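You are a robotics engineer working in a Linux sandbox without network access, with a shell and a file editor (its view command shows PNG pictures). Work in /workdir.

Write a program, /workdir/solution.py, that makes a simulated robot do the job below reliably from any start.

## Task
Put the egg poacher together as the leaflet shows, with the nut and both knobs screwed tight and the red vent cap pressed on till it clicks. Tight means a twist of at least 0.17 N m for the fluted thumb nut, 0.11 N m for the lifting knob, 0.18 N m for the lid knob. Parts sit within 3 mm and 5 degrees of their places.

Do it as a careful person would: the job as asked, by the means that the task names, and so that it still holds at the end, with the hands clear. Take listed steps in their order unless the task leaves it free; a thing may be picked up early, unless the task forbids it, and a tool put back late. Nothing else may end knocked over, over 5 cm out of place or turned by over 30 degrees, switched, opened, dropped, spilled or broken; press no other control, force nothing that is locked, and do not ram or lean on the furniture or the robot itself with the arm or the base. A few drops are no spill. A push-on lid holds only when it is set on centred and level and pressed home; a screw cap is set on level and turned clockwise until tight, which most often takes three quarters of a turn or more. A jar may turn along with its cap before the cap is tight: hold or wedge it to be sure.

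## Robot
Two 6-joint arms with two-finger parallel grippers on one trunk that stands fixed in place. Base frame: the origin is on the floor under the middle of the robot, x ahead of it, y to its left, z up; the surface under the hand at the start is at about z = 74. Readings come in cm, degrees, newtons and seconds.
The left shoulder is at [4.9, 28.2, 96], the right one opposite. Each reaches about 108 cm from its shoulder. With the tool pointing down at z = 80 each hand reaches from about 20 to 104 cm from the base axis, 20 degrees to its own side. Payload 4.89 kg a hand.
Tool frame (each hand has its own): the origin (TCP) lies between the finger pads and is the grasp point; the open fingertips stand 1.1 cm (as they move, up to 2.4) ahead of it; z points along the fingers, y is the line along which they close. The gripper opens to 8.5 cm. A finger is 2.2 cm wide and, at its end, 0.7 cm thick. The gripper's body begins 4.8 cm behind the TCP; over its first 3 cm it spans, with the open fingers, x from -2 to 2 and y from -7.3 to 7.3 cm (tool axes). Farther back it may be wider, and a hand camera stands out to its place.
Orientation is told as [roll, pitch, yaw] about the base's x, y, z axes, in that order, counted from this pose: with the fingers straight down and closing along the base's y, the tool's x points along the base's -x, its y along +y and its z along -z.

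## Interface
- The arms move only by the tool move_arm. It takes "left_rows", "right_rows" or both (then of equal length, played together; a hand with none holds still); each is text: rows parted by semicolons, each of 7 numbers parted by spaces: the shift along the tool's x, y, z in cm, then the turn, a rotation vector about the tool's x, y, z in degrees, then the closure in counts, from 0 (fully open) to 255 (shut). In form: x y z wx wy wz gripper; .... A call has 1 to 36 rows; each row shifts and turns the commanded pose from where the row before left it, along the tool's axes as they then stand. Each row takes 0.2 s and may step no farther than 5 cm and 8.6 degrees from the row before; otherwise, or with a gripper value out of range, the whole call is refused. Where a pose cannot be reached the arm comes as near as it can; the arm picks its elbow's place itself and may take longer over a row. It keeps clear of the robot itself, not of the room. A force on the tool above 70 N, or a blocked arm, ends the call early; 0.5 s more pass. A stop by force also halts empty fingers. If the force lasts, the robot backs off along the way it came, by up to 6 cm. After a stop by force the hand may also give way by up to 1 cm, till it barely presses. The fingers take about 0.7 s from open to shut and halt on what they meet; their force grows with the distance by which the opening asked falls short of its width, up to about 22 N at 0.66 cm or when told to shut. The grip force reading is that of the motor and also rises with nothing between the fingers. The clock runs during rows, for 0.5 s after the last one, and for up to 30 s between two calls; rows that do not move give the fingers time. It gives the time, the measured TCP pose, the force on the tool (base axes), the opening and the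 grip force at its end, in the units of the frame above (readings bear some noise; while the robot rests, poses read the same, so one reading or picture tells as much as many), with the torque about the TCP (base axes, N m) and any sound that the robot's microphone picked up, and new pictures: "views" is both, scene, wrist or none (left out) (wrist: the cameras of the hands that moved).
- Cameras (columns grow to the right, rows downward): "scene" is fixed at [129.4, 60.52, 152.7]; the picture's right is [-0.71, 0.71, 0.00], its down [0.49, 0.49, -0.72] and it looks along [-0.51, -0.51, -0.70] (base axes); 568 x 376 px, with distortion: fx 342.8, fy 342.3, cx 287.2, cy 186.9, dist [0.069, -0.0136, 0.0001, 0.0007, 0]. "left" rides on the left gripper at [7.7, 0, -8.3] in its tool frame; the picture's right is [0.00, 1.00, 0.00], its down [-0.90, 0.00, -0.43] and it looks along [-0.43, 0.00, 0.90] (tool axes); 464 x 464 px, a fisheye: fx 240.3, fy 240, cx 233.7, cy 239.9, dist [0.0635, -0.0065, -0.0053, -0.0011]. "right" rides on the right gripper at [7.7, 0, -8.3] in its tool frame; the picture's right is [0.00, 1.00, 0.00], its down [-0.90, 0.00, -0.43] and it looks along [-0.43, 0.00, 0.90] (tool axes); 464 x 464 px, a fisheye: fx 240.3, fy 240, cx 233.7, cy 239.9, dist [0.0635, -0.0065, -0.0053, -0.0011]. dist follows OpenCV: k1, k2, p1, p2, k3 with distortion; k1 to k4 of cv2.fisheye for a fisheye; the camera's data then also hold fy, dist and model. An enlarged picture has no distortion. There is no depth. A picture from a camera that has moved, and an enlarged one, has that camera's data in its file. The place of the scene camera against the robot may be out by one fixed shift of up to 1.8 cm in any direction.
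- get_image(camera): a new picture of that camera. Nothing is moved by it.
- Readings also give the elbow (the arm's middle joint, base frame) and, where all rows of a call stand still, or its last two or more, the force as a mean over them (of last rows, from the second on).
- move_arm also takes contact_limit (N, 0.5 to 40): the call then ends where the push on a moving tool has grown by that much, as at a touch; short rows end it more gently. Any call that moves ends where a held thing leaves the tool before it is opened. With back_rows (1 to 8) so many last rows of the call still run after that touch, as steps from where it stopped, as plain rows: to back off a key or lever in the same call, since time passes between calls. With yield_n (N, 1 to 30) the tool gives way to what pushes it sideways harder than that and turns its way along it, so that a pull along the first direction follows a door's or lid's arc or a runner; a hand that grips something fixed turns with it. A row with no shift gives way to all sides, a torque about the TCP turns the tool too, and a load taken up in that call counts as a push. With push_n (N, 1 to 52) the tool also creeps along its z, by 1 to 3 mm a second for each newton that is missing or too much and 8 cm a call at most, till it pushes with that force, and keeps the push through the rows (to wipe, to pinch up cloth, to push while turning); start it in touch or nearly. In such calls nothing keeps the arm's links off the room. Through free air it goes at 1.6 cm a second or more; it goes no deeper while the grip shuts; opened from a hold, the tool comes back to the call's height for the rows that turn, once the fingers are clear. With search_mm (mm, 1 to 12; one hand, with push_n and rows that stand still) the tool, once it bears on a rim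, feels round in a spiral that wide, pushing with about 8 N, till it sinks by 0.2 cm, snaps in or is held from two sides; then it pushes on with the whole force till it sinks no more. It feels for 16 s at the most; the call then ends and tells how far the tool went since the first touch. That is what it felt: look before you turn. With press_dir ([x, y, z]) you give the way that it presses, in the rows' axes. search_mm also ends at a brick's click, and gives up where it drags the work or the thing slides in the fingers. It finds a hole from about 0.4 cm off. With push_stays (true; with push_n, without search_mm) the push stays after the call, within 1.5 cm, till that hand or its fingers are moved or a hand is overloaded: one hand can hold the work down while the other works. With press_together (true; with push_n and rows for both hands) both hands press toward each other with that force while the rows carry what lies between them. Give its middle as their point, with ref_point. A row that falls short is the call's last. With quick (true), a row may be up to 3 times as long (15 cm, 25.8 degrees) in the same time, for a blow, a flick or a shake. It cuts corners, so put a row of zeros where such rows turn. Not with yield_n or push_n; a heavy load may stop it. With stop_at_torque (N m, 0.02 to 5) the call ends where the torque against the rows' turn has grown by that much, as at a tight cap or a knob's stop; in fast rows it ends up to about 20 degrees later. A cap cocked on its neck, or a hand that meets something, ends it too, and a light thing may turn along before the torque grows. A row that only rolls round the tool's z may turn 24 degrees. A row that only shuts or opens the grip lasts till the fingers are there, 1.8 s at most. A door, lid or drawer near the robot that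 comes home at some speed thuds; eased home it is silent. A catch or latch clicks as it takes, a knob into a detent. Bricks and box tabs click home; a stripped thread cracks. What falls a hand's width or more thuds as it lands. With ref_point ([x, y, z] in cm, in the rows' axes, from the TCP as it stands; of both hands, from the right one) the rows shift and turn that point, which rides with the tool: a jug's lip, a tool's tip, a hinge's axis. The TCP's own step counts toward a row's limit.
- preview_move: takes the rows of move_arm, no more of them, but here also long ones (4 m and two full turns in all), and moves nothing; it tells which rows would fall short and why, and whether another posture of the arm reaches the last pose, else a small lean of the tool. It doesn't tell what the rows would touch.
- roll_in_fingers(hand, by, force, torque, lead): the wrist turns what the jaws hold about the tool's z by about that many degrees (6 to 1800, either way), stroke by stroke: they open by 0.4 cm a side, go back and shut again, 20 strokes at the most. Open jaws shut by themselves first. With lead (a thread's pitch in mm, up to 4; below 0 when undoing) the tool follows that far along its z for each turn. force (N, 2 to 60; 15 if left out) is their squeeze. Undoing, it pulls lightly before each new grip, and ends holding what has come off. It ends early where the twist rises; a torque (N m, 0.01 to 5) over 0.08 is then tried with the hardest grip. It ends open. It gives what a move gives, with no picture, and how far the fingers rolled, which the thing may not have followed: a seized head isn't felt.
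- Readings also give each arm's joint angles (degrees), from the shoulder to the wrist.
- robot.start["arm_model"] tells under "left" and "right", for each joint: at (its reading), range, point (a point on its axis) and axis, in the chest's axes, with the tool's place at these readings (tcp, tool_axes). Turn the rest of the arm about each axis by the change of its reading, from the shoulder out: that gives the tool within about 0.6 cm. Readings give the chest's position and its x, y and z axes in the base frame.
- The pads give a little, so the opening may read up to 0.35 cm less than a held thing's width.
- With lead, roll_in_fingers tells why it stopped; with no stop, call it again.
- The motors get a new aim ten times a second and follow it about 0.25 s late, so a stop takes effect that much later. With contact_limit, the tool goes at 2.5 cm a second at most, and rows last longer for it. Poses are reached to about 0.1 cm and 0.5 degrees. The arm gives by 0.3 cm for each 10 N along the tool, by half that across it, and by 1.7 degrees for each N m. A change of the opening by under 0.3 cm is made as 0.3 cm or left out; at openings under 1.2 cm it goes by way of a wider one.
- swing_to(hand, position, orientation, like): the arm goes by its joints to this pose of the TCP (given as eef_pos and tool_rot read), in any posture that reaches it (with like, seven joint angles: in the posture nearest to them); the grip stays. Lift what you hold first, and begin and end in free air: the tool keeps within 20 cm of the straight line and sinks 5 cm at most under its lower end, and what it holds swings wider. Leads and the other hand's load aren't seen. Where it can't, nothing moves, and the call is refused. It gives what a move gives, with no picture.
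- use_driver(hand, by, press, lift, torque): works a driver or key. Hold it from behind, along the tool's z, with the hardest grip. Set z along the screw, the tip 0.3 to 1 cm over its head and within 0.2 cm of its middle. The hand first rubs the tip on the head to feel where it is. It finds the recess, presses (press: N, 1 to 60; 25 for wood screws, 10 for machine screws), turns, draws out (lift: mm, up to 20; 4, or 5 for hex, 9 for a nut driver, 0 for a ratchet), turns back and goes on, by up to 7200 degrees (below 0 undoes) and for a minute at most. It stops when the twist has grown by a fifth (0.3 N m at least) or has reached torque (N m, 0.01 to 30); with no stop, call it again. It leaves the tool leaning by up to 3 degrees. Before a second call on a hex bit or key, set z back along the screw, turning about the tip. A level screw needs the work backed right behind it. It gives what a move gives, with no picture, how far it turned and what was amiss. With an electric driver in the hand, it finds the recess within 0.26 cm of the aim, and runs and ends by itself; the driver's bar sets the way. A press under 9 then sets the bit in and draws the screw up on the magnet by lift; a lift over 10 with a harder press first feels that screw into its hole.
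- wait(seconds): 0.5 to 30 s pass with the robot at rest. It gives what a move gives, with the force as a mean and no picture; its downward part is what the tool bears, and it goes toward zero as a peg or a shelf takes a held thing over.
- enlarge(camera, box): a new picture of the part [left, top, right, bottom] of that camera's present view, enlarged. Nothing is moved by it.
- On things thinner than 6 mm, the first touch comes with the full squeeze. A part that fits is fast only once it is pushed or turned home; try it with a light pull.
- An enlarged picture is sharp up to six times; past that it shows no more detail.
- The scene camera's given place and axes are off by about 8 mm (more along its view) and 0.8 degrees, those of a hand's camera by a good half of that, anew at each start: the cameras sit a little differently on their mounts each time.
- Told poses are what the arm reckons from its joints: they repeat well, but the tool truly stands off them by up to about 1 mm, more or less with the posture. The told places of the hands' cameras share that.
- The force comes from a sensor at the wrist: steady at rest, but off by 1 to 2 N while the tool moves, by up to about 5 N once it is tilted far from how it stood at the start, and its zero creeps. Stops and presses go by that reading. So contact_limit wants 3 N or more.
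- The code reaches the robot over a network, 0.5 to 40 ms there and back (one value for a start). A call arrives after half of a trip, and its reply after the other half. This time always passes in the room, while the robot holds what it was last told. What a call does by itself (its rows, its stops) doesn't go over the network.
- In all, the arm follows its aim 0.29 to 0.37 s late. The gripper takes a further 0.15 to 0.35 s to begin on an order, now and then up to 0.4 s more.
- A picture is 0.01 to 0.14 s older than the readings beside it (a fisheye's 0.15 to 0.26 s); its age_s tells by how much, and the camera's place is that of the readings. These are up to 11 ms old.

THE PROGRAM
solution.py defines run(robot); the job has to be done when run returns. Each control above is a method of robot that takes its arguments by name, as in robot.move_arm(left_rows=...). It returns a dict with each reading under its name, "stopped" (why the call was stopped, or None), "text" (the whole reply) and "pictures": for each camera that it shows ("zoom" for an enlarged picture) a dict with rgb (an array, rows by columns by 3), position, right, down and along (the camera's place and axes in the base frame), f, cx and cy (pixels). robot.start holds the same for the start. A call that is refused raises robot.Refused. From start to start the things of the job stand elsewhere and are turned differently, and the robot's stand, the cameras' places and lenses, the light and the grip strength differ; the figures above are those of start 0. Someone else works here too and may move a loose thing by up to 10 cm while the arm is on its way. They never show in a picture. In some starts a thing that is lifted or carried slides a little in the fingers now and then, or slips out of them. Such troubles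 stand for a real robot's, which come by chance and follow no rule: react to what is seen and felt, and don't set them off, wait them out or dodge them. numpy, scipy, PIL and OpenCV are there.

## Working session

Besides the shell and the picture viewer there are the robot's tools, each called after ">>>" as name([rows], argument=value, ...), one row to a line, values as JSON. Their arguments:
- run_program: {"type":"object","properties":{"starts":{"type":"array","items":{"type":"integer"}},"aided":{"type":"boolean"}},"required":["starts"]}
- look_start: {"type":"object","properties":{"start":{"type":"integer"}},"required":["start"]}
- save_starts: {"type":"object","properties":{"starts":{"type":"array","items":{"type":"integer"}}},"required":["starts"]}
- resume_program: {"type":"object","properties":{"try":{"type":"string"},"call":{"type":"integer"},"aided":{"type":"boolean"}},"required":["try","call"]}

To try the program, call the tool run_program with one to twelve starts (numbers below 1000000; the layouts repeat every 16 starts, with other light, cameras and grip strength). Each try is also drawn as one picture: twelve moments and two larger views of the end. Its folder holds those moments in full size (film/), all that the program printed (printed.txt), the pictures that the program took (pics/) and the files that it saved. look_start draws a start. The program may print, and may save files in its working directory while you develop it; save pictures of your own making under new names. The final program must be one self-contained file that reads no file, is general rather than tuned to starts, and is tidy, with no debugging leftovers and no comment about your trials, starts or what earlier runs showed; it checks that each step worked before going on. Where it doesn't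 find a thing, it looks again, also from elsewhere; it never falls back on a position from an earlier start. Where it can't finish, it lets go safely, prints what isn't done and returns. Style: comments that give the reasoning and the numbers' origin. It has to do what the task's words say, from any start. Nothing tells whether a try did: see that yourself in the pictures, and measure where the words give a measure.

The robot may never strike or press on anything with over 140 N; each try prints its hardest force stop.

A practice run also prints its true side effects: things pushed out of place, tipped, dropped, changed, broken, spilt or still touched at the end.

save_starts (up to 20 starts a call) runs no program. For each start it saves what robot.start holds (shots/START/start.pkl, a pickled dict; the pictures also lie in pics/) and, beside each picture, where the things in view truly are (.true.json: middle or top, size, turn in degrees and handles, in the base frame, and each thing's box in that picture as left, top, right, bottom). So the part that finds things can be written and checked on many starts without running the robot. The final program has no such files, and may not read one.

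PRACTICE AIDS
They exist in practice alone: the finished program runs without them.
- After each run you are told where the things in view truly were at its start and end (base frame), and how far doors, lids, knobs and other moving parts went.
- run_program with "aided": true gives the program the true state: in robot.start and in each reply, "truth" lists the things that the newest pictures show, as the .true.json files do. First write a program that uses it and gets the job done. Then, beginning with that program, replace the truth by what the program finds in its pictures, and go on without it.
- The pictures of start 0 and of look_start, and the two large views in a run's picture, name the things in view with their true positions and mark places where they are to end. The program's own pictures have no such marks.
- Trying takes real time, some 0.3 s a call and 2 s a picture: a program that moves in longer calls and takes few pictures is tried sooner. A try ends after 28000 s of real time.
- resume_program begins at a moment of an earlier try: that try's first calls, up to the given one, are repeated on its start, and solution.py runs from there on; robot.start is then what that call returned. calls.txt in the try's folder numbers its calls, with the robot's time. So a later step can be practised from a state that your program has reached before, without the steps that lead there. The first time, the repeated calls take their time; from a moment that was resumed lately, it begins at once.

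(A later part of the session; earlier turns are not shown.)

```bash
cd /workdir; for r in 023_start14 023_start8; do grep -v "^  #\|    ev\|^see \|^scan\|^SURVEY\|^slid\|^hold\|^EXAMINE (" runs/$r/log.txt | cut -c1-190; echo; done
```

```text
STEP 0 DROP vent cap None 60
TAKE vent cap (56.10 16.04 73.96 y-0.0 t0.0) left lean 0 cost 0.0 width 1.8 fits True
DROPPED vent cap (66.41 30.77 82.74 y-33.5 t60.0)
FIND vent cap
CLUES (80.94 24.70 73.96 y-0.0 t0.0) (82.14 25.00 73.96 y-0.0 t0.0) (81.24 25.90 73.96 y-0.0 t0.0) (0s)
EXAMINED True (81.31 24.62 74.82 y5.9 t90.7) fallen True (14s)
TRUTH [([82.2, 24.6, 74.9], 90, -83.0, [73.6, 76.2])]
FOUND (81.31 24.62 74.82 y5.9 t90.7) (23s)
STAND 11 takes, cost 3.1 (81.41 24.77 74.34 y66.8 t25.0) (0s)
TAKE vent cap (81.31 24.62 74.82 y5.9 t90.7) left lean 18 cost 1.1 width 1.8 fits False
PUT vent cap (81.41 24.77 74.34 y66.8 t25.0) left lean 47
LOWERED vent cap left -0.02 push 1.1 (8s)
FIND vent cap
CLUES (81.02 24.56 73.96 y-0.0 t0.0) (80.12 23.66 73.96 y-0.0 t0.0) (79.82 24.86 73.96 y-0.0 t0.0) (0s)
EXAMINED True (81.28 24.39 73.96 y-16.0 t0.0) fallen False (15s)
TRUTH [([81.3, 24.3, 74.8], 0, -52.0, [74.0, 75.7])]
FOUND (81.28 24.39 73.96 y-16.0 t0.0) (24s)
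RECOVERED vent cap (81.28 24.39 73.96 y-16.0 t0.0) [([81.3, 24.3, 74.8], 0, -52.0, [74.0, 75.7])]
STEP 0 DROP nut None 60
TAKE nut (60.22 40.62 73.96 y22.8 t0.0) left lean 0 cost 0.0 width 2.45 fits True
DROPPED nut (54.41 -23.23 82.65 y-116.4 t60.0)
FIND nut
CLUES (56.90 -19.31 73.96 y-0.0 t0.0) (23.60 -39.71 73.96 y-0.0 t0.0) (23.60 -41.81 73.96 y-0.0 t0.0) (0s)
EXAMINED True (57.41 -19.60 76.32 y166.1 t177.3) fallen True (13s)
TRUTH [([57.3, -19.6, 75.2], 180, -13.0, [74.0, 76.5])]
FOUND (57.41 -19.60 76.32 y166.1 t177.3) (21s)
STAND 117 takes, cost 2.8 (54.41 -26.23 75.20 y3.3 t90.0) (0s)
TAKE nut (57.41 -19.60 76.32 y166.1 t177.3) right lean 18 cost 1.3 width 2.45 fits False
PUT nut (54.41 -26.23 75.20 y3.3 t90.0) right lean 69
LOWERED nut left 0.15 push 0.1 (6s)
FIND nut
CLUES (50.17 -31.49 73.96 y-0.0 t0.0) (38.20 -23.74 74.21 y-0.0 t0.0) (49.87 -22.19 73.96 y-0.0 t0.0) (0s)
EXAMINED True (52.50 -25.64 72.52 y-9.1 t3.2) fallen True (13s)
TRUTH [([53.1, -25.7, 75.3], 95, 92.0, [73.6, 76.9])]
FOUND (52.50 -25.64 72.52 y-9.1 t3.2) (21s)
STAND 67 takes, cost 1.9 (51.41 -26.23 73.96 y-9.1 t0.0) (3s)
TAKE nut (52.50 -25.64 72.52 y-9.1 t3.2) right lean 0 cost 0.9 width 2.45 fits False
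TROUBLE in take : the nut is not where it was
FIND nut
CLUES (23.77 -15.48 73.96 y-0.0 t0.0) (23.47 -25.08 73.96 y-0.0 t0.0) (38.78 -23.64 74.21 y-0.0 t0.0) (0s)

STEP 0 DROP vent cap None 60
TAKE vent cap (74.48 12.23 73.97 y-0.0 t0.0) right lean 0 cost 0.0 width 1.8 fits True
DROPPED vent cap (74.65 23.86 82.75 y48.6 t60.0)
FIND vent cap
CLUES (66.81 15.55 73.97 y-0.0 t0.0) (0s)
EXAMINED False (67.56 15.23 74.63 y9.5 t81.2) fallen True (17s)
TRUTH [([66.9, 15.1, 74.9], 90, 112.0, [73.9, 75.9])]
EXAMINED False (74.90 26.70 72.39 y-14.0 t14.4) fallen True (20s)
TRUTH [([66.9, 15.1, 74.9], 90, 112.0, [73.9, 75.9])]
CLUES (66.95 14.77 73.97 y-0.0 t0.0) (0s)
TROUBLE in find_again : the vent cap was not found again
GAVE UP vent cap the vent cap was not found again [([66.9, 15.1, 74.9], 90, 112.0, [73.9, 75.9])]
STEP 0 DROP nut None 60
TAKE nut (77.42 40.85 73.97 y15.4 t0.0) left lean 0 cost 0.0 width 2.45 fits False
DROPPED nut (74.65 32.86 82.66 y-62.0 t60.0)
FIND nut
CLUES (69.91 36.75 73.97 y-0.0 t0.0) (69.14 36.51 76.72 y-0.0 t0.0) (68.11 28.05 73.97 y-0.0 t0.0) (74.11 31.05 73.97 y-0.0 t0.0) (0s)
EXAMINED True (68.82 36.75 75.56 y-2.8 t71.5) fallen True (14s)
TRUTH [([75.3, 31.6, 75.3], 95, -58.0, [73.9, 76.6])]
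FOUND (68.82 36.75 75.56 y-2.8 t71.5) (24s)
TROUBLE in stand : no way was found to set the nut down
TROUBLE in stand : no way was found to set the nut down
TROUBLE in stand : no way was found to set the nut down
GAVE UP nut no way was found to set the nut down [([75.3, 31.6, 75.3], 95, -58.0, [73.9, 76.6])]
STEP 0 DROP lifting knob None 60
TAKE lifting knob (49.45 36.30 73.97 y18.1 t0.0) right lean 0 cost 0.0 width 2.55 fits False
DROPPED lifting knob (83.65 8.86 82.75 y140.6 t60.0)
FIND lifting knob
CLUES (84.79 14.08 73.97 y-0.0 t0.0) (0s)
EXAMINED True (84.60 15.79 74.76 y-6.5 t72.5) fallen True (18s)
TRUTH [([85.4, 14.9, 75.2], 71, 79.0, [73.2, 77.2])]
FOUND (84.60 15.79 74.76 y-6.5 t72.5) (25s)
STAND 18 takes, cost 3.1 (77.65 17.86 73.97 y143.5 t0.0) (0s)
TAKE lifting knob (84.60 15.79 74.76 y-6.5 t72.5) left lean 6 cost 0.1 width 2.55 fits False
PUT lifting knob (77.65 17.86 73.97 y143.5 t0.0) left lean 67
LOWERED lifting knob left 0.00 push 0.7 (6s)
FIND lifting knob
CLUES (77.31 17.96 73.97 y-0.0 t0.0) (0s)
EXAMINED True (77.59 17.86 73.97 y139.5 t0.0) fallen False (13s)
TRUTH [([77.6, 17.8, 75.2], 0, -131.0, [74.0, 76.5])]
FOUND (77.59 17.86 73.97 y139.5 t0.0) (19s)
RECOVERED lifting knob (77.59 17.86 73.97 y139.5 t0.0) [([77.6, 17.8, 75.2], 0, -131.0, [74.0, 76.5])]
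STEP 0 DROP lid knob None 60
TAKE lid knob (61.33 -25.15 73.97 y-0.0 t0.0) left lean 0 cost 0.0 width 4.0 fits True
DROPPED lid knob (83.65 35.86 82.87 y-80.9 t60.0)
FIND lid knob
CLUES (79.91 34.78 73.97 y-0.0 t0.0) (98.51 59.08 73.97 y-0.0 t0.0) (98.51 43.48 73.97 y-0.0 t0.0) (0s)
EXAMINED True (80.62 33.53 76.94 y169.4 t178.4) fallen True (13s)
TRUTH []
FOUND (80.62 33.53 76.94 y169.4 t178.4) (20s)
STAND 92 takes, cost 3.7 (74.65 47.86 75.96 y98.0 t90.0) (0s)
TAKE lid knob (80.62 33.53 76.94 y169.4 t178.4) left lean 24 cost 1.4 width 4.0 fits False
PUT lid knob (74.65 47.86 75.96 y98.0 t90.0) left lean 67
LOWERED lid knob left -0.12 push -0.1 (7s)
FIND lid knob
CLUES (72.74 47.70 73.97 y-0.0 t0.0) (62.54 42.60 73.97 y-0.0 t0.0) (69.14 39.60 73.97 y-0.0 t0.0) (68.93 39.79 74.72 y-0.0 t0.0) (0s)
EXAMINED True (68.56 37.07 74.58 y-0.3 t62.5) fallen True (14s)
TRUTH [([73.7, 47.7, 75.6], 63, 68.0, [72.6, 78.6])]
FOUND (68.56 37.07 74.58 y-0.3 t62.5) (22s)
TROUBLE in stand : no way was found to set the lid knob down
TROUBLE in stand : no way was found to set the lid knob down
TROUBLE in stand : no way was found to set the lid knob down
GAVE UP lid knob no way was found to set the lid knob down [([73.7, 47.7, 75.6], 63, 68.0, [72.6, 78.6])]
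STEP 0 DROP finger guard None 60
TAKE finger guard (49.33 -1.07 73.97 y-0.0 t0.0) right lean 0 cost 0.0 width 2.2 fits True
DROPPED finger guard (83.65 5.86 84.39 y-108.0 t60.0)
FIND finger guard
CLUES (84.31 8.29 73.97 y-0.0 t0.0) (82.21 0.79 73.97 y-0.0 t0.0) (77.71 6.49 73.97 y-0.0 t0.0) (0s)
EXAMINED True (84.44 8.39 73.97 y-16.1 t0.0) fallen False (17s)
TRUTH [([84.5, 8.4, 74.6], 0, -17.0, [74.0, 75.2])]
FOUND (84.44 8.39 73.97 y-16.1 t0.0) (25s)
RECOVERED finger guard (84.44 8.39 73.97 y-16.1 t0.0) [([84.5, 8.4, 74.6], 0, -17.0, [74.0, 75.2])]
STEP 0 DROP cup None 60
TAKE cup (87.36 22.72 73.97 y175.1 t0.0) left lean 0 cost 0.0 width 6.8 fits False
DROPPED cup (53.65 -3.14 83.62 y-130.7 t60.0)
FIND cup
CLUES (55.49 -3.01 73.97 y-0.0 t0.0) (0s)
EXAMINED True (55.76 -2.83 73.97 y-178.2 t0.0) fallen False (16s)
TRUTH [([65.3, 36.8, 76.4], 0, 77.0, [74.0, 78.8]), ([63.9, 48.0, 76.4], 0, 130.0, [74.0, 78.8]), ([55.8, -2.8, 76.4], 0, -179.0, [74.0, 78.8]), ([72.3, 68.9, 76.4], 0, 103.0, [74.0, 78.8])]
FOUND (55.76 -2.83 73.97 y-178.2 t0.0) (22s)
RECOVERED cup (55.76 -2.83 73.97 y-178.2 t0.0) [([65.3, 36.8, 76.4], 0, 77.0, [74.0, 78.8]), ([63.9, 48.0, 76.4], 0, 130.0, [74.0, 78.8]), ([55.8, -2.8, 76.4], 0, -179.0, [74.0, 78.8]), ([72
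STEP 0 DROP cup pan 0
TAKE cup (55.76 -2.83 73.97 y-178.2 t0.0) left lean 0 cost 0.0 width 6.8 fits False
DROPPED cup (58.32 21.84 83.97 y-125.5 t0.0)
FIND cup
CLUES (59.85 19.38 73.97 y-0.0 t0.0) (0s)
EXAMINED True (59.45 19.61 74.43 y177.8 t0.1) fallen True (16s)
TRUTH [([65.3, 36.8, 76.4], 0, 77.0, [74.0, 78.8]), ([63.9, 48.0, 76.4], 0, 130.0, [74.0, 78.8]), ([59.5, 19.6, 76.9], 0, 178.0, [74.5, 79.3]), ([72.3, 68.9, 76.4], 0, 103.0, [74.0, 78.8])]
FOUND (59.45 19.61 74.43 y177.8 t0.1) (21s)
STAND 337 takes, cost 2.5 (53.65 -3.14 73.97 y27.8 t0.0) (7s)
TAKE cup (59.45 19.61 74.43 y177.8 t0.1) right lean 0 cost 0.0 width 1.8 fits True
PUT cup (53.65 -3.14 73.97 y27.8 t0.0) right lean 0
LOWERED cup left -0.09 push 0.5 (7s)
FIND cup
CLUES (53.75 -2.98 73.97 y-0.0 t0.0) (0s)
EXAMINED True (53.63 -3.20 73.97 y27.3 t0.0) fallen False (15s)
TRUTH [([65.3, 36.8, 76.4], 0, 77.0, [74.0, 78.8]), ([63.9, 48.0, 76.4], 0, 130.0, [74.0, 78.8]), ([53.7, -3.2, 76.4], 0, 27.0, [74.0, 78.8]), ([72.3, 68.9, 76.4], 0, 103.0, [74.0, 78.8])]
FOUND (53.63 -3.20 73.97 y27.3 t0.0) (19s)
RECOVERED cup (53.63 -3.20 73.97 y27.3 t0.0) [([65.3, 36.8, 76.4], 0, 77.0, [74.0, 78.8]), ([63.9, 48.0, 76.4], 0, 130.0, [74.0, 78.8]), ([53.7, -3.2, 76.4], 0, 27.0, [74.0, 78.8]), ([72.3, 
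STEP 0 DROP nut pan 0
TAKE nut (75.30 31.60 73.97 y0.0 t0.0) left lean 0 cost 0.0 width 2.45 fits False
TROUBLE in take : the nut is not where it was
GAVE UP nut the nut is not where it was [([75.3, 31.6, 75.3], 95, -58.0, [73.9, 76.6])]
STEP 0 DROP handle pan 0
TAKE handle (55.25 58.34 73.97 y-4.8 t0.0) left lean 0 cost 0.0 width 2.45 fits True
DROPPED handle (59.99 1.58 83.97 y82.6 t0.0)
FIND handle
CLUES  (0s)
EXAMINED False (58.84 21.24 85.36 y-122.7 t25.2) fallen True (10s)
TRUTH [([56.8, 14.8, 75.3], 0, 59.0, [74.5, 76.1])]
CLUES (61.26 -2.16 73.97 y144.0 t0.0) (23.03 0.61 74.22 y-0.0 t0.0) (32.97 0.08 87.72 y-0.0 t0.0) (69.31 -2.36 80.72 y144.0 t0.0) (0s)
EXAMINED True (22.28 1.02 72.82 y0.8 t2.5) fallen True (13s)
TRUTH [([56.8, 14.8, 75.3], 0, 59.0, [74.5, 76.1])]
FOUND (22.28 1.02 72.82 y0.8 t2.5) (43s)
TROUBLE in stand : no way was found to set the handle down
TROUBLE in stand : no way was found to set the handle down
TROUBLE in stand : no way was found to set the handle down
GAVE UP handle no way was found to set the handle down [([56.8, 14.8, 75.3], 0, 59.0, [74.5, 76.1])]
STEP 0 DROP trivet pan 0
TAKE trivet (38.66 57.72 73.97 y83.3 t0.0) left lean 0 cost 0.0 width 1.8 fits True
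DROPPED trivet (55.64 19.95 83.97 y167.1 t0.0)
FIND trivet
CLUES (51.10 26.31 73.97 y24.0 t0.0) (49.98 26.01 78.22 y24.0 t0.0) (21.70 17.91 73.97 y54.0 t0.0) (0s)
EXAMINED True (56.53 20.88 79.99 y51.4 t26.2) fallen True (12s)
TRUTH [([58.3, 20.2, 83.0], 26, -69.0, [75.9, 90.2])]
FOUND (56.53 20.88 79.99 y51.4 t26.2) (26s)
STAND 661 takes, cost 1.3 (46.64 44.56 73.97 y81.4 t0.0) (0s)
TAKE trivet (56.53 20.88 79.99 y51.4 t26.2) left lean 26 cost 0.0 width 1.8 fits True
PUT trivet (46.64 44.56 73.97 y81.4 t0.0) left lean 0
LOWERED trivet left -0.02 push -0.3 (8s)
FIND trivet
CLUES (46.81 44.88 73.97 y78.0 t0.0) (22.81 40.38 73.97 y36.0 t0.0) (16.51 62.28 73.97 y114.0 t0.0) (0s)
EXAMINED True (46.60 44.51 73.97 y81.1 t0.0) fallen False (12s)
TRUTH [([47.9, 46.1, 76.9], 0, -39.0, [74.0, 79.8])]
FOUND (46.60 44.51 73.97 y81.1 t0.0) (20s)
RECOVERED trivet (46.60 44.51 73.97 y81.1 t0.0) [([47.9, 46.1, 76.9], 0, -39.0, [74.0, 79.8])]
STEP 0 DROP plate pan 0
TAKE plate (40.18 -17.05 73.97 y67.2 t0.0) left lean 0 cost 0.0 width 2.05 fits True
DROPPED plate (49.19 12.06 83.97 y120.3 t0.0)
FIND plate
CLUES (23.90 14.57 74.22 y80.0 t0.0) (19.88 1.02 73.97 y70.0 t0.0) (45.68 13.92 73.97 y10.0 t0.0) (0s)
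EXAMINED True (49.02 12.10 80.91 y30.1 t0.2) fallen True (12s)
TRUTH [([49.1, 12.1, 81.9], 0, -60.0, [81.0, 82.8])]
FOUND (49.02 12.10 80.91 y30.1 t0.2) (23s)
STAND 232 takes, cost 2.3 (41.65 -15.14 73.97 y0.1 t0.0) (0s)
TAKE plate (49.02 12.10 80.91 y30.1 t0.2) right lean 0 cost 0.0 width 2.05 fits True
PUT plate (41.65 -15.14 73.97 y0.1 t0.0) right lean 0
LOWERED plate left -0.02 push 2.0 (10s)
FIND plate
CLUES (41.56 -15.46 73.97 y-0.0 t0.0) (16.96 -18.76 73.97 y-0.0 t0.0) (46.96 -45.46 73.97 y10.0 t0.0) (0s)
EXAMINED True (41.57 -15.14 73.97 y0.5 t0.0) fallen False (11s)
TRUTH [([41.6, -15.2, 74.9], 0, -89.0, [74.0, 75.8])]
FOUND (41.57 -15.14 73.97 y0.5 t0.0) (18s)
RECOVERED plate (41.57 -15.14 73.97 y0.5 t0.0) [([41.6, -15.2, 74.9], 0, -89.0, [74.0, 75.8])]
STEP 0 DROP lid pan 0
TAKE lid (73.08 -8.77 73.97 y104.7 t0.0) right lean 0 cost 0.0 width 2.6 fits True
DROPPED lid (54.66 18.81 83.97 y70.9 t0.0)
FIND lid
CLUES (48.71 20.93 80.72 y-0.0 t0.0) (0s)
EXAMINED False (55.42 14.69 80.11 y-161.7 t8.2) fallen True (13s)
TRUTH [([47.8, 22.4, 81.7], 33, 149.0, [72.7, 90.6])]
CLUES (70.78 6.41 74.97 y-0.0 t0.0) (69.81 6.24 79.72 y-0.0 t0.0) (0s)
TROUBLE in find_again : the lid was not found again
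GAVE UP lid the lid was not found again [([47.8, 22.4, 81.7], 33, 149.0, [72.7, 90.6])]
STEP 0 DROP finger guard lid 0
TAKE finger guard (84.44 8.39 73.97 y-16.1 t0.0) left lean 0 cost 0.0 width 2.2 fits True
DROPPED finger guard (49.83 19.66 83.97 y10.8 t0.0)
FIND finger guard
CLUES (20.50 0.14 73.97 y-0.0 t0.0) (24.22 28.62 74.22 y-0.0 t0.0) (19.60 4.34 73.97 y-0.0 t0.0) (0s)
EXAMINED False (49.53 15.72 80.02 y-67.4 t164.5) fallen True (13s)
TRUTH [([49.2, 20.3, 83.6], 17, 8.0, [81.9, 85.4])]
CLUES (44.36 9.26 73.97 y-0.0 t0.0) (12.56 13.76 73.97 y-0.0 t0.0) (13.16 38.06 73.97 y-0.0 t0.0) (0s)
EXAMINED True (49.35 20.20 83.02 y-9.6 t16.4) fallen True (13s)
TRUTH [([49.2, 20.3, 83.6], 17, 8.0, [81.9, 85.4])]
FOUND (49.35 20.20 83.02 y-9.6 t16.4) (43s)
STAND 626 takes, cost 1.1 (68.65 26.86 73.97 y-9.6 t0.0) (2s)
TAKE finger guard (49.35 20.20 83.02 y-9.6 t16.4) left lean 16 cost 0.0 width 2.2 fits True
PUT finger guard (68.65 26.86 73.97 y-9.6 t0.0) left lean 0
LOWERED finger guard left 0.02 push 0.6 (7s)
FIND finger guard
CLUES (68.36 26.80 73.97 y-0.0 t0.0) (40.98 11.29 74.97 y-0.0 t0.0) (38.81 14.64 74.22 y-0.0 t0.0) (40.11 15.87 76.47 y-0.0 t0.0) (0s)
EXAMINED True (68.63 26.83 73.97 y-10.2 t0.0) fallen False (13s)
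TRUTH [([68.7, 26.8, 74.6], 0, 6.0, [74.0, 75.2])]
FOUND (68.63 26.83 73.97 y-10.2 t0.0) (21s)
RECOVERED finger guard (68.63 26.83 73.97 y-10.2 t0.0) [([68.7, 26.8, 74.6], 0, 6.0, [74.0, 75.2])]
STEP 0 DROP lid knob lid 0
TAKE lid knob (73.70 47.70 73.97 y0.0 t0.0) left lean 0 cost 0.0 width 4.0 fits True
TROUBLE in take : the lid knob is not where it was
GAVE UP lid knob the lid knob is not where it was [([73.7, 47.7, 75.6], 63, 68.0, [72.6, 78.6])]
CLEAR
```

```bash
cd /workdir; ls; wc -l src/*
```

```text
build.py
dev
pics
runs
shots
solution.py
src
src_bak_ctx7
start0
    12 src/00_head.py
    79 src/10_geom.py
   147 src/20_shape.py
   233 src/25_parts.py
   252 src/30_view.py
   163 src/35_find.py
   101 src/40_arm.py
   159 src/45_hand.py
   346 src/50_plan.py
   275 src/60_work.py
   143 src/70_fit.py
   411 src/80_job.py
  2321 total
```

```bash
cd /workdir; cat src/00_head.py src/10_geom.py src/20_shape.py src/25_parts.py
```

```text
import copy
import itertools
import math
from collections import namedtuple
from functools import cached_property, lru_cache

import cv2
import numpy as np
from scipy.spatial import ConvexHull
from scipy.spatial.transform import Rotation


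# ----------------------------------------------------------------------------
# Poses: 4x4 matrices in the base frame; lengths in cm, angles in degrees
# ----------------------------------------------------------------------------

# The tool's axes at roll = pitch = yaw = 0, as the interface defines them.
TOOL_DOWN = np.diag([-1.0, 1.0, -1.0, 1.0])


def shift(x=0.0, y=0.0, z=0.0):
    T = np.eye(4)
    T[:3, 3] = x, y, z
    return T


def turn(x=0.0, y=0.0, z=0.0):
    """The pose that turns by this rotation vector."""
    T = np.eye(4)
    T[:3, :3] = cv2.Rodrigues(np.radians([x, y, z]))[0]
    return T


def level(x, y, z, yaw=0.0):
    """An upright pose."""
    c, s = math.cos(math.radians(yaw)), math.sin(math.radians(yaw))
    return np.array([[c, -s, 0, x], [s, c, 0, y], [0, 0, 1, z], [0, 0, 0, 1.0]])


def tool_pose(point, yaw, lean=0.0):
    """Fingers down; with lean they point that far toward the heading yaw."""
    return level(*point, yaw) @ turn(y=-lean) @ TOOL_DOWN


def inv(T):
    out = np.eye(4)
    out[:3, :3] = T[:3, :3].T
    out[:3, 3] = -T[:3, :3].T @ T[:3, 3]
    return out


def raised(poses, height):
    return shift(z=height) @ poses


def apply(T, points):
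    return np.asarray(points, float) @ T[:3, :3].T + T[:3, 3]


def nudge(six):
    """The pose of a small shift and rotation vector."""
    return shift(*six[:3]) @ turn(*six[3:])


def six_of(T):
    return np.r_[T[:3, 3], Rotation.from_matrix(T[:3, :3]).as_rotvec(degrees=True)]


def wrap(angle, period=360.0):
    return (angle + period / 2) % period - period / 2


def yaw_of(T):
    """The heading of a part or tool, from its y axis, which a lean leaves alone."""
    return math.degrees(math.atan2(-T[0, 1], T[1, 1]))


def tilt_of(T):
    return math.degrees(math.acos(np.clip(T[2, 2], -1, 1)))


def gap(A, B):
    """How far apart two poses are: (cm, degrees)."""
    d = six_of(inv(A) @ B)
    return np.linalg.norm(d[:3]), np.linalg.norm(d[3:])


def flat_gap(A, B):
    return math.hypot(A[0, 3] - B[0, 3], A[1, 3] - B[1, 3])


# ----------------------------------------------------------------------------
# Shapes: unions of convex solids, plus crisp lines such as the rims of holes
# ----------------------------------------------------------------------------

def ring(radius, z, x=0.0, y=0.0, n=48):
    a = np.arange(n) * 2 * np.pi / n
    return np.c_[x + radius * np.cos(a), y + radius * np.sin(a), np.full(n, float(z))]


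def lathe(profile, x=0.0, y=0.0, n=48):
    """The corners of a turned solid, from its (radius, height) pairs."""
    return np.vstack([ring(r, z, x, y, n) for r, z in profile])


def rod(radius, z0, z1, x=0.0, y=0.0, n=48):
    return lathe([(radius, z0), (radius, z1)], x, y, n)


def rounded(radius, z0, z1, fillet, below=0.0):
    """The profile of a rod whose upper and lower edges are rounded."""
    a = np.radians([0, 22.5, 45, 67.5, 90])
    top = zip(radius - fillet * (1 - np.cos(a)), z1 - fillet * (1 - np.sin(a)))
    foot = zip(radius - below * (1 - np.cos(a)), z0 + below * (1 - np.sin(a)))
    return [*(foot if below else [(radius, z0)]), *top]


def prism(outline, z0, z1):
    return np.array([(x, y, z) for z in (z0, z1) for x, y in outline], float)


def block(x0, x1, y0, y1, z0, z1):
    return prism([(x0, y0), (x1, y0), (x1, y1), (x0, y1)], z0, z1)


def stud(radius, z0, z1, x=0.0):
    """A pin or a threaded stud, with its chamfer."""
    return lathe([(radius, z0), (radius, z1 - 0.12), (radius - 0.11, z1)], x, n=24)


def padded(points, profile):
    """A polygon with round corners: the profile turned about each of its points."""
    return np.vstack([lathe(profile, x, y, n=24) for x, y, *_ in points])


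class Solid:
    """A convex solid: its faces' planes, and the two faces beside each edge.
    windows are level discs (x, y, z, radius) through which one sees past it."""

    def __init__(self, corners, windows=()):
        self.corners, self.windows = corners, windows
        self.middle = corners.mean(0)
        self.radius = np.linalg.norm(corners - self.middle, axis=1).max()
        hull = ConvexHull(corners)
        faces, (a, k) = hull.equations, np.nonzero(hull.neighbors >= 0)
        b = hull.neighbors[a, k]
        bend = np.einsum("ij,ij->i", faces[a, :3], faces[b, :3])
        keep = (a < b) & (bend < 0.99999)
        a, b, k = a[keep], b[keep], k[keep]
        self.ends = np.c_[hull.simplices[a, (k + 1) % 3], hull.simplices[a, (k + 2) % 3]]
        self.sides = faces[a], faces[b]
        self.crisp = bend[keep] < 0.5          # bent by over 60 degrees
        self.planes = np.unique(faces.round(5), axis=0)

    def edges(self, eye):
        """The outline as seen from eye, and the crisp edges that face it."""
        a, b = (side[:, :3] @ eye + side[:, 3] > 0 for side in self.sides)
        return self.ends[(a != b) | (self.crisp & a)]

    def hides(self, points, eye, swell=-0.02):
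        """Which lines of sight pass through the solid, grown by swell."""
        rays = eye - points
        miss = np.linalg.norm(np.cross(rays, self.middle - points), axis=1) / np.linalg.norm(rays, axis=1)
        hidden = miss < self.radius + 0.3
        for x, y, z, radius in self.windows:
            through = points + rays * ((z - points[:, 2]) / rays[:, 2])[:, None]
            hidden &= np.hypot(through[:, 0] - x, through[:, 1] - y) > radius - swell
        at_point = points[hidden] @ self.planes[:, :3].T + self.planes[:, 3] - swell
        slope = rays[hidden] @ self.planes[:, :3].T
        cross = -at_point / np.where(abs(slope) < 1e-9, 1e-9, slope)
        enter = np.where(slope <= -1e-9, cross, 0).max(1)
        leave = np.where(slope > -1e-9, cross, 1).min(1)
        hidden[hidden] = np.maximum(enter, 0) < np.minimum(leave, 1)
        return hidden


class Shape:
    """What a camera sees of a part. While it stands upright, edges below floor
    are left out, since shadows and the table's reflection blur them."""

    def __init__(self, solids, lines=(), floor=0.05):
        self.solids = [s if isinstance(s, Solid) else Solid(s) for s in solids]
        self.floor = floor
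        pieces = [s.corners for s in self.solids] + list(lines)
        self.corners = np.vstack(pieces)
        self.first = np.cumsum([0] + [len(p) for p in pieces])
        loops = [np.arange(a, b) for a, b in zip(self.first[len(solids):], self.first[len(solids) + 1:])]
        self.lines = [np.c_[i, np.roll(i, -1)] for i in loops]
        low, high = self.corners.min(0), self.corners.max(0)
        self.middle, self.radius = (low + high) / 2, max(high - low) / 2

    def edge_points(self, eye, spacing):
        """Points on the edges that face eye, and the edges' directions."""
        ends = np.vstack([s.edges(eye) + i for s, i in zip(self.solids, self.first)] + self.lines)
        a, b = self.corners[ends[:, 0]], self.corners[ends[:, 1]]
        length = np.linalg.norm(b - a, axis=1)
        total = np.cumsum(length)
        at = np.arange(spacing / 2, total[-1], spacing)
        k = np.searchsorted(total, at)
        along = (b - a)[k] / length[k, None]
        return b[k] - along * (total[k] - at)[:, None], along

    def lowest(self, pose):
        return min(apply(pose, self.corners)[:, 2].min(), pose[2, 3])

    def about_middle(self, x=0.0, y=0.0, z=0.0):
        """The pose that turns the shape about its middle by this rotation vector."""
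        return shift(*self.middle) @ turn(x, y, z) @ shift(*-self.middle)

    def unhidden(self, points, eye):
        seen = np.ones(len(points), bool)
        for solid in self.solids:
            seen[seen] = ~solid.hides(points[seen], eye)
        return seen


def tube(r0, r1, z0, z1, x=0.0):
    """A round obstacle: (is round, middle, middle radius, half sizes)."""
    return np.array([1, x, 0, (z0 + z1) / 2, (r0 + r1) / 2 if r0 else 0, (r1 - r0) / 2 if r0 else r1, 99, (z1 - z0) / 2]), 0


def box(x0, x1, half_width, z0, z1, yaw=0.0):
    """A square obstacle, told like a round one; yaw turns it about the part's axis."""
    return np.array([0, (x0 + x1) / 2, 0, (z0 + z1) / 2, 0, (x1 - x0) / 2, half_width, (z1 - z0) / 2]), yaw


def distance_to(body, pose, points):
    """The signed distance of each point from the obstacles that make up a body."""
    best = np.inf
    for (is_round, x, y, z, radius, *half), yaw in body:
        p = apply(inv(pose @ level(0, 0, 0, yaw)), points) - (x, y, z)
        if is_round:
            p[..., 0] = np.hypot(p[..., 0], p[..., 1]) - radius
        out = abs(p) - half
        best = np.minimum(best, np.linalg.norm(np.maximum(out, 0), axis=-1) + np.minimum(out.max(-1), 0))
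    return best


# ----------------------------------------------------------------------------
# The parts. Sizes are measured from enlarged pictures. Each part's origin lies
# on its axis at its foot; the handle's is the hole at its inner end.
# ----------------------------------------------------------------------------

FULL_OPENING = 8.52


def tip_ahead(opening):
    """How far the fingertips stand ahead of the TCP: they swing on a 5.75 cm
    link, from the stated 1.1 cm when open to 2.4 cm when shut."""
    return math.sqrt(5.75 ** 2 - (opening / 2 - 0.56) ** 2) - 3.3


# hold is the tool's pose in the part's frame; fits says that the part can be
# put in its place with this grip, and not only be moved about the table.
Grip = namedtuple("Grip", "hold width opening cost fits")
LEANS = (0, 6, -6, 12, -12, 17, -17, 22, -22, 27, -27, 32, -32, 37, -37, 44, -44, 50)
ROLLS = (0, 8, -8, 15, -15)


def grip_at(tip, heading, lean, width, fits, play=1.6, roll=0.0, cost=0.0):
    """The grip whose fingertips' middle lies at tip. Upright fingers are liked best."""
    hold = level(*tip, heading) @ turn(y=-lean) @ turn(x=roll) @ TOOL_DOWN @ shift(z=-tip_ahead(width))
    return Grip(hold, width, min(width + play, FULL_OPENING), cost + abs(lean) / 25 + abs(roll) / 12, fits)


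def pinch(floor, width, headings, fit_lean=-1, x=0.0, rolls=(0,), **more):
    """Grips on an upright piece at x, with the fingertips no lower than floor.
    Leaning fingers reach farther; their lowest corner then stays near the
    piece's axis, so that the pads still cover it."""
    grips = []
    for heading, lean, roll in itertools.product(headings, LEANS, rolls):
        a, way = math.radians(lean), math.radians(heading)
        ahead = np.sign(lean) * (1.1 * math.cos(a) - 1.1 + 0.6 * min(1, abs(lean) / 25))
        rise = 1.1 * abs(math.sin(a)) + width / 2 * abs(math.sin(math.radians(roll)))
        tip = x + ahead * math.cos(way), ahead * math.sin(way), floor + rise
        grips.append(grip_at(tip, heading, lean, width, abs(lean) <= fit_lean and not roll, roll=roll, **more))
    return grips


def tab_grips():
    """A cup goes into the pan held by the two narrow edges of its tab: between
    tab and pan wall there is no room for a finger. The pads end 0.15 cm outside
    the tab, and can lean only away from the wall. With the camera on the outer
    side the fingers hide most of the cup."""
    grips = []
    for lean in (0, 12, 22):
        a = math.radians(lean)
        tip = 3.45 + 0.3 * math.tan(a) - 1.1 * math.cos(a), 0, 3.2 + 1.3 * math.tan(a) - 1.1 * math.sin(a)
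        grips += [grip_at(tip, 0, lean, 1.8, True, 0.8), grip_at(tip, 180, -lean, 1.8, True, 0.8, cost=0.7)]
    return grips


def girth_grips(kind, pose):
    """Grips on a part that lies on its side or its head. The fingers close along
    the level and across its axis, so that a turn about that line stands it up."""
    height, width = kind.girth
    axis = pose[:3, 2]
    toward = math.degrees(math.atan2(axis[1], axis[0]))
    headings = range(0, 360, 30) if abs(axis[2]) > 0.98 else (toward, toward + 180)
    grips = []
    for heading, lean, depth in itertools.product(headings, range(-66, 67, 6), (1.0, 0.6, 0.3, 0.1)):
        tool = tool_pose(apply(pose, (0, 0, height)), heading, lean) @ shift(z=depth - tip_ahead(width))
        grips.append(Grip(inv(pose) @ tool, width, min(width + 1.6, FULL_OPENING), abs(lean) / 50 + 1 - depth, False))
    return grips


class Kind:
    """shape is what a camera sees, body what the arms must keep clear of.
    The part looks alike after a turn by period (0: after any turn). A part that
    can fall over has a girth: the height and width at which it is then gripped."""

    def __init__(self, name, shape, body, period, grips=(), girth=None):
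        self.name, self.shape, self.body, self.period = name, shape, body, period
        self.grips, self.girth = grips, girth

    @cached_property
    def marks(self):
        """What shows how the part is turned: the pieces off its axis, if it has any."""
        solids = [s for s in self.shape.solids if math.hypot(*s.middle[:2]) > 1]
        return Shape(solids, floor=self.shape.floor) if solids else self.shape

    @cached_property
    def whole(self):
        """The shape down to its foot, so that all attitudes are judged alike."""
        shape = copy.copy(self.shape)
        shape.floor = -1
        return shape

    @cached_property
    def balls(self):
        """Points that fill the part, each with its depth under the surface."""
        step = max(0.7, self.shape.radius / 6)
        low, high = self.shape.corners.min(0), self.shape.corners.max(0)
        axes = [np.linspace(a, b, math.ceil((b - a) / step) + 1) for a, b in zip(low, high)]
        points = np.stack(np.meshgrid(*axes), -1).reshape(-1, 3)
        depth = -distance_to(self.body, np.eye(4), points)
        return np.c_[points, np.maximum(depth, 0)][depth > -0.4 * step]


ALL_ROUND = range(0, 360, 15)
FLATS = np.arange(22.5, 360, 45)        # a grip across an eight-sided piece turns it to these headings
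ARMS = (90, 210, 330)                   # the trivet's arms, from the handle (leaflet, step 4)
HOLES = (45, 135, 225, 315)             # the plate's holes (steps 5 and 7)
VENT = -90                              # the lid's vent (the view from above)
HOLE_RING = 5.2
HOLE_DISCS = [(*level(0, 0, 0, a)[:2, 0] * HOLE_RING, 0.3, 3.05) for a in HOLES]
HANDLE_OUTLINE = [(-1.08, -1.1), (13, -1.39), (16.68, -0.97), (16.68, 0.97), (13, 1.39), (-1.08, 1.1)]

PAN = Kind(
    "pan",
    Shape([Solid(rod(9.4, 0, 7, n=96), [(0, 0, 7, 9.18)]), block(9.4, 15.2, -1.37, 1.37, 4.15, 4.6),
           stud(0.3, 4.6, 6.1, 11.1), stud(0.29, 4.6, 7.0, 13.6)], [ring(9.18, 7, n=96)], floor=4.2),
    [tube(9.2, 9.6, 0, 7), tube(0, 9.4, 0, 0.3), box(9.4, 15.2, 1.4, 2, 4.6), tube(0, 0.3, 4, 6.1, 11.1),
     tube(0, 0.3, 4, 7, 13.6)], 360)
HANDLE = Kind(
    "handle",
    Shape([prism(HANDLE_OUTLINE, 0, 1.55)], [ring(r, 1.55, x, n=24) for r, x in ((0.32, 0), (0.32, 2.5), (0.38, 15.15))]),
    [box(-1.1, 16.7, 1.4, 0, 1.6)], 360,
    # It is fitted with the camera toward its inner end, where it sees the holes and the pins.
    [grip for x, width in ((1.0, 2.25), (5.0, 2.45), (7.5, 2.55), (10.0, 2.65), (13.0, 2.75)) for heading in (0, 180)
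     for grip in pinch(0.3, width, [heading], 27 if heading == 0 and 4 < x < 11 else -1, x, ROLLS, cost=abs(x - 5) / 5)])
HANDLE_SEAT = shift(11.1, 0, 4.6)
# The handle hides the bracket that showed how the pan is turned, and takes its place.
HANDLED_PAN = Kind(
    "pan",
    Shape([PAN.shape.solids[0], apply(HANDLE_SEAT, HANDLE.shape.corners[:12])], [ring(9.18, 7, n=96)], floor=4.7),
    PAN.body, 360)
NUT = Kind(
    "nut",
    Shape([padded(ring(0.85, 0, n=8), rounded(0.42, 1.35, 2.52, 0.2)), rod(0.8, 0, 1.35)], [ring(0.3, 0, n=24)]),
    [tube(0, 1.27, 0, 2.5)], 45, pinch(0.8, 2.45, FLATS, 0, rolls=ROLLS), (1.8, 2.45))
TRIVET = Kind(
    "trivet",
    Shape([apply(turn(z=a), block(0, 9, -0.56, 0.56, 0, 0.38)) for a in ARMS]
          + [lathe([(1.42, 0), (1.42, 0.45), (0.9, 0.72)]), rod(0.9, 0.72, 3.2), stud(0.395, 3.2, 5.8)]),
    [box(0, 9, 0.6, 0, 0.4, a) for a in ARMS] + [tube(0, 0.9, 0, 3.2), tube(0, 0.4, 0, 5.8)], 120,
    pinch(1.1, 1.8, ALL_ROUND, 22))
PLATE = Kind(
    "plate",
    Shape([Solid(rod(8.85, 0, 0.3, n=96), HOLE_DISCS), rod(1.1, 0.3, 1.82)],
          [ring(0.41, 1.82, n=24)] + [ring(r, z, x, y) for x, y, z, r in HOLE_DISCS]),
    [tube(0, 8.85, 0, 0.3), tube(0, 1.1, 0, 1.8)], 90, pinch(0.5, 2.05, FLATS, 22))
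LIFTING_KNOB = Kind(
    "lifting knob",
    Shape([padded(ring(0.8, 0, n=6), rounded(0.545, 1.4, 2.52, 0.3)), rod(0.9, 0, 1.4)], [ring(0.4, 0, n=24)]),
    [tube(0, 1.35, 0, 2.5)], 60, pinch(0.8, 2.5, range(0, 360, 60), 0, rolls=ROLLS), (1.85, 2.55))
CUP = Kind(
    "cup",
    Shape([rod(3.4, 2.6, 2.9), lathe([(1.9, 0), (2.9, 2.6)]),
           padded([(x, y) for x in (3.05, 3.15) for y in (-0.74, 0.74)], rounded(0.15, 2.9, 4.8, 0.14))], [ring(2.7, 2.9)]),
    [tube(0, 2.4, 0, 1.3), tube(0, 3.0, 1.3, 2.6), tube(0, 3.4, 2.6, 2.9), box(2.9, 3.3, 0.9, 2.9, 4.8)], 360,
    tab_grips() + pinch(1.5, 6.8, [a for a in ALL_ROUND if abs(wrap(a, 180)) <= 45])
    + pinch(3.2, 0.4, (90, 270), x=3.1, cost=0.5) + pinch(3.1, 1.8, (0, 180), x=3.1, rolls=ROLLS, cost=0.5), (2.75, 6.8))
LID = Kind(
    "lid",
    Shape([Solid(rod(9.8, 0.72, 1.06, n=96), [(0, 0, 1.06, 8.7)]), rod(1.29, 3.2, 4.82), stud(0.39, 4.82, 6.9),
           rod(0.9, 2.1, 3.02, 6.0), stud(0.4, 3.02, 4.1, 6.0)], [ring(8.7, 1.06, n=96)]),
    [tube(0, 9.8, 0, 1.1), tube(0, 7, 0, 2.3), tube(0, 4, 0, 3.1), tube(0, 1.3, 0, 4.8), tube(0, 0.4, 0, 6.9),
     tube(0, 0.9, 0, 3, 6.0), tube(0, 0.4, 0, 4.1, 6.0)], 360, pinch(3.45, 2.6, ALL_ROUND, 30))
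GUARD = Kind(
    "finger guard",
    Shape([rod(2.79, 0, 0.4), rod(1.1, 0.4, 1.2)], [ring(0.44, z, n=24) for z in (0, 1.2)]),
    [tube(0, 2.8, 0, 0.4), tube(0, 1.1, 0, 1.2)], 0, pinch(0.55, 2.2, ALL_ROUND, 22), (0.2, 5.6))
LID_KNOB = Kind(
    "lid knob",
    Shape([lathe(rounded(1.99, 1.55, 2.98, 0.33, 0.38)), rod(1.04, 0, 1.55)], [ring(0.4, 0, n=24)]),
    [tube(0, 2, 1.5, 3), tube(0, 1.05, 0, 1.5)], 0, pinch(1.0, 4.0, ALL_ROUND, 0), (2.27, 4.0))
CAP = Kind(
    "vent cap",
    Shape([lathe(rounded(0.895, 0, 1.68, 0.2))], [ring(0.42, 0, n=24)]),
    [tube(0, 0.9, 0, 1.7)], 0,
    pinch(0.4, 1.8, ALL_ROUND, 12) + pinch(0.75, 1.8, range(0, 360, 10), rolls=ROLLS, play=1.2, cost=0.5), (0.85, 1.8))
# The leaflet's origin is the middle of its lower edge; it faces along x and leans back by 30 degrees.
BOARD = shift(z=0.5) @ turn(y=-30)
LEAFLET = Kind(
    "leaflet",
    Shape([apply(BOARD, block(-0.1, 0, -21, 21, 0, 29.7))]),
    [box(-19.3, 0.2, 21, 0, 0.6)], 360)


class Part:
    def __init__(self, kind, pose):
        self.kind, self.pose = kind, pose
        self.look = kind             # what it is fitted with in pictures
        self.base = None             # the part that it sits on, once it is in its place
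        self.seat = None             # and that place, in the frame of the base
        self.riders = []             # the parts that sit on it
        self.lost = False            # it has to be looked for
        self.fallen = False          # it lies tilted, or on something else than the table
        self.fast = False            # it is screwed tight or pressed home
        self.checked = False         # it has been seen to sit as it should
        self.swept = 0               # how often it has been swept nearer
        self.misses = []             # the hands and holds that failed to grip it

    @property
    def loose(self):
        return self.base is None and self.kind not in (PAN, LEAFLET)

    def join(self, base, seat):
        self.base, self.seat = base, seat
        base.riders.append(self)

    def part_from_base(self):
        self.base.riders.remove(self)
        self.base, self.fast, self.checked = None, False, False

    def move(self, pose):
        for rider in self.riders:
            rider.move(pose @ inv(self.pose) @ rider.pose)
        self.pose = pose

    def covers(self, point):
        """Whether the part stands on this spot of the table."""
        return self.distance(np.array([(*point[:2], self.pose[2, 3] + z) for z in (0.15, 1.0)])).min() < 0.3

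    def distance(self, points):
        near = distance_to(self.kind.body, self.pose, points)
        if self.kind is LEAFLET:
            near = np.minimum(near, distance_to([box(-0.6, 0.1, 21, 0, 30)], self.pose @ BOARD, points))
        return near

    @property
    def middle(self):
        return apply(self.pose, self.kind.shape.middle)


COUNTS = {PAN: 1, LID: 1, PLATE: 1, TRIVET: 1, HANDLE: 1, CUP: 4, GUARD: 1, LID_KNOB: 1, NUT: 1, LIFTING_KNOB: 1, CAP: 1}
# Until the table has been seen, the arms keep out of a block as high as the leaflet.
UNSEEN = Kind("unseen", Shape([block(22, 130, -90, 90, 0, 27)]), [box(22, 130, 90, 0, 27)], 0)
```

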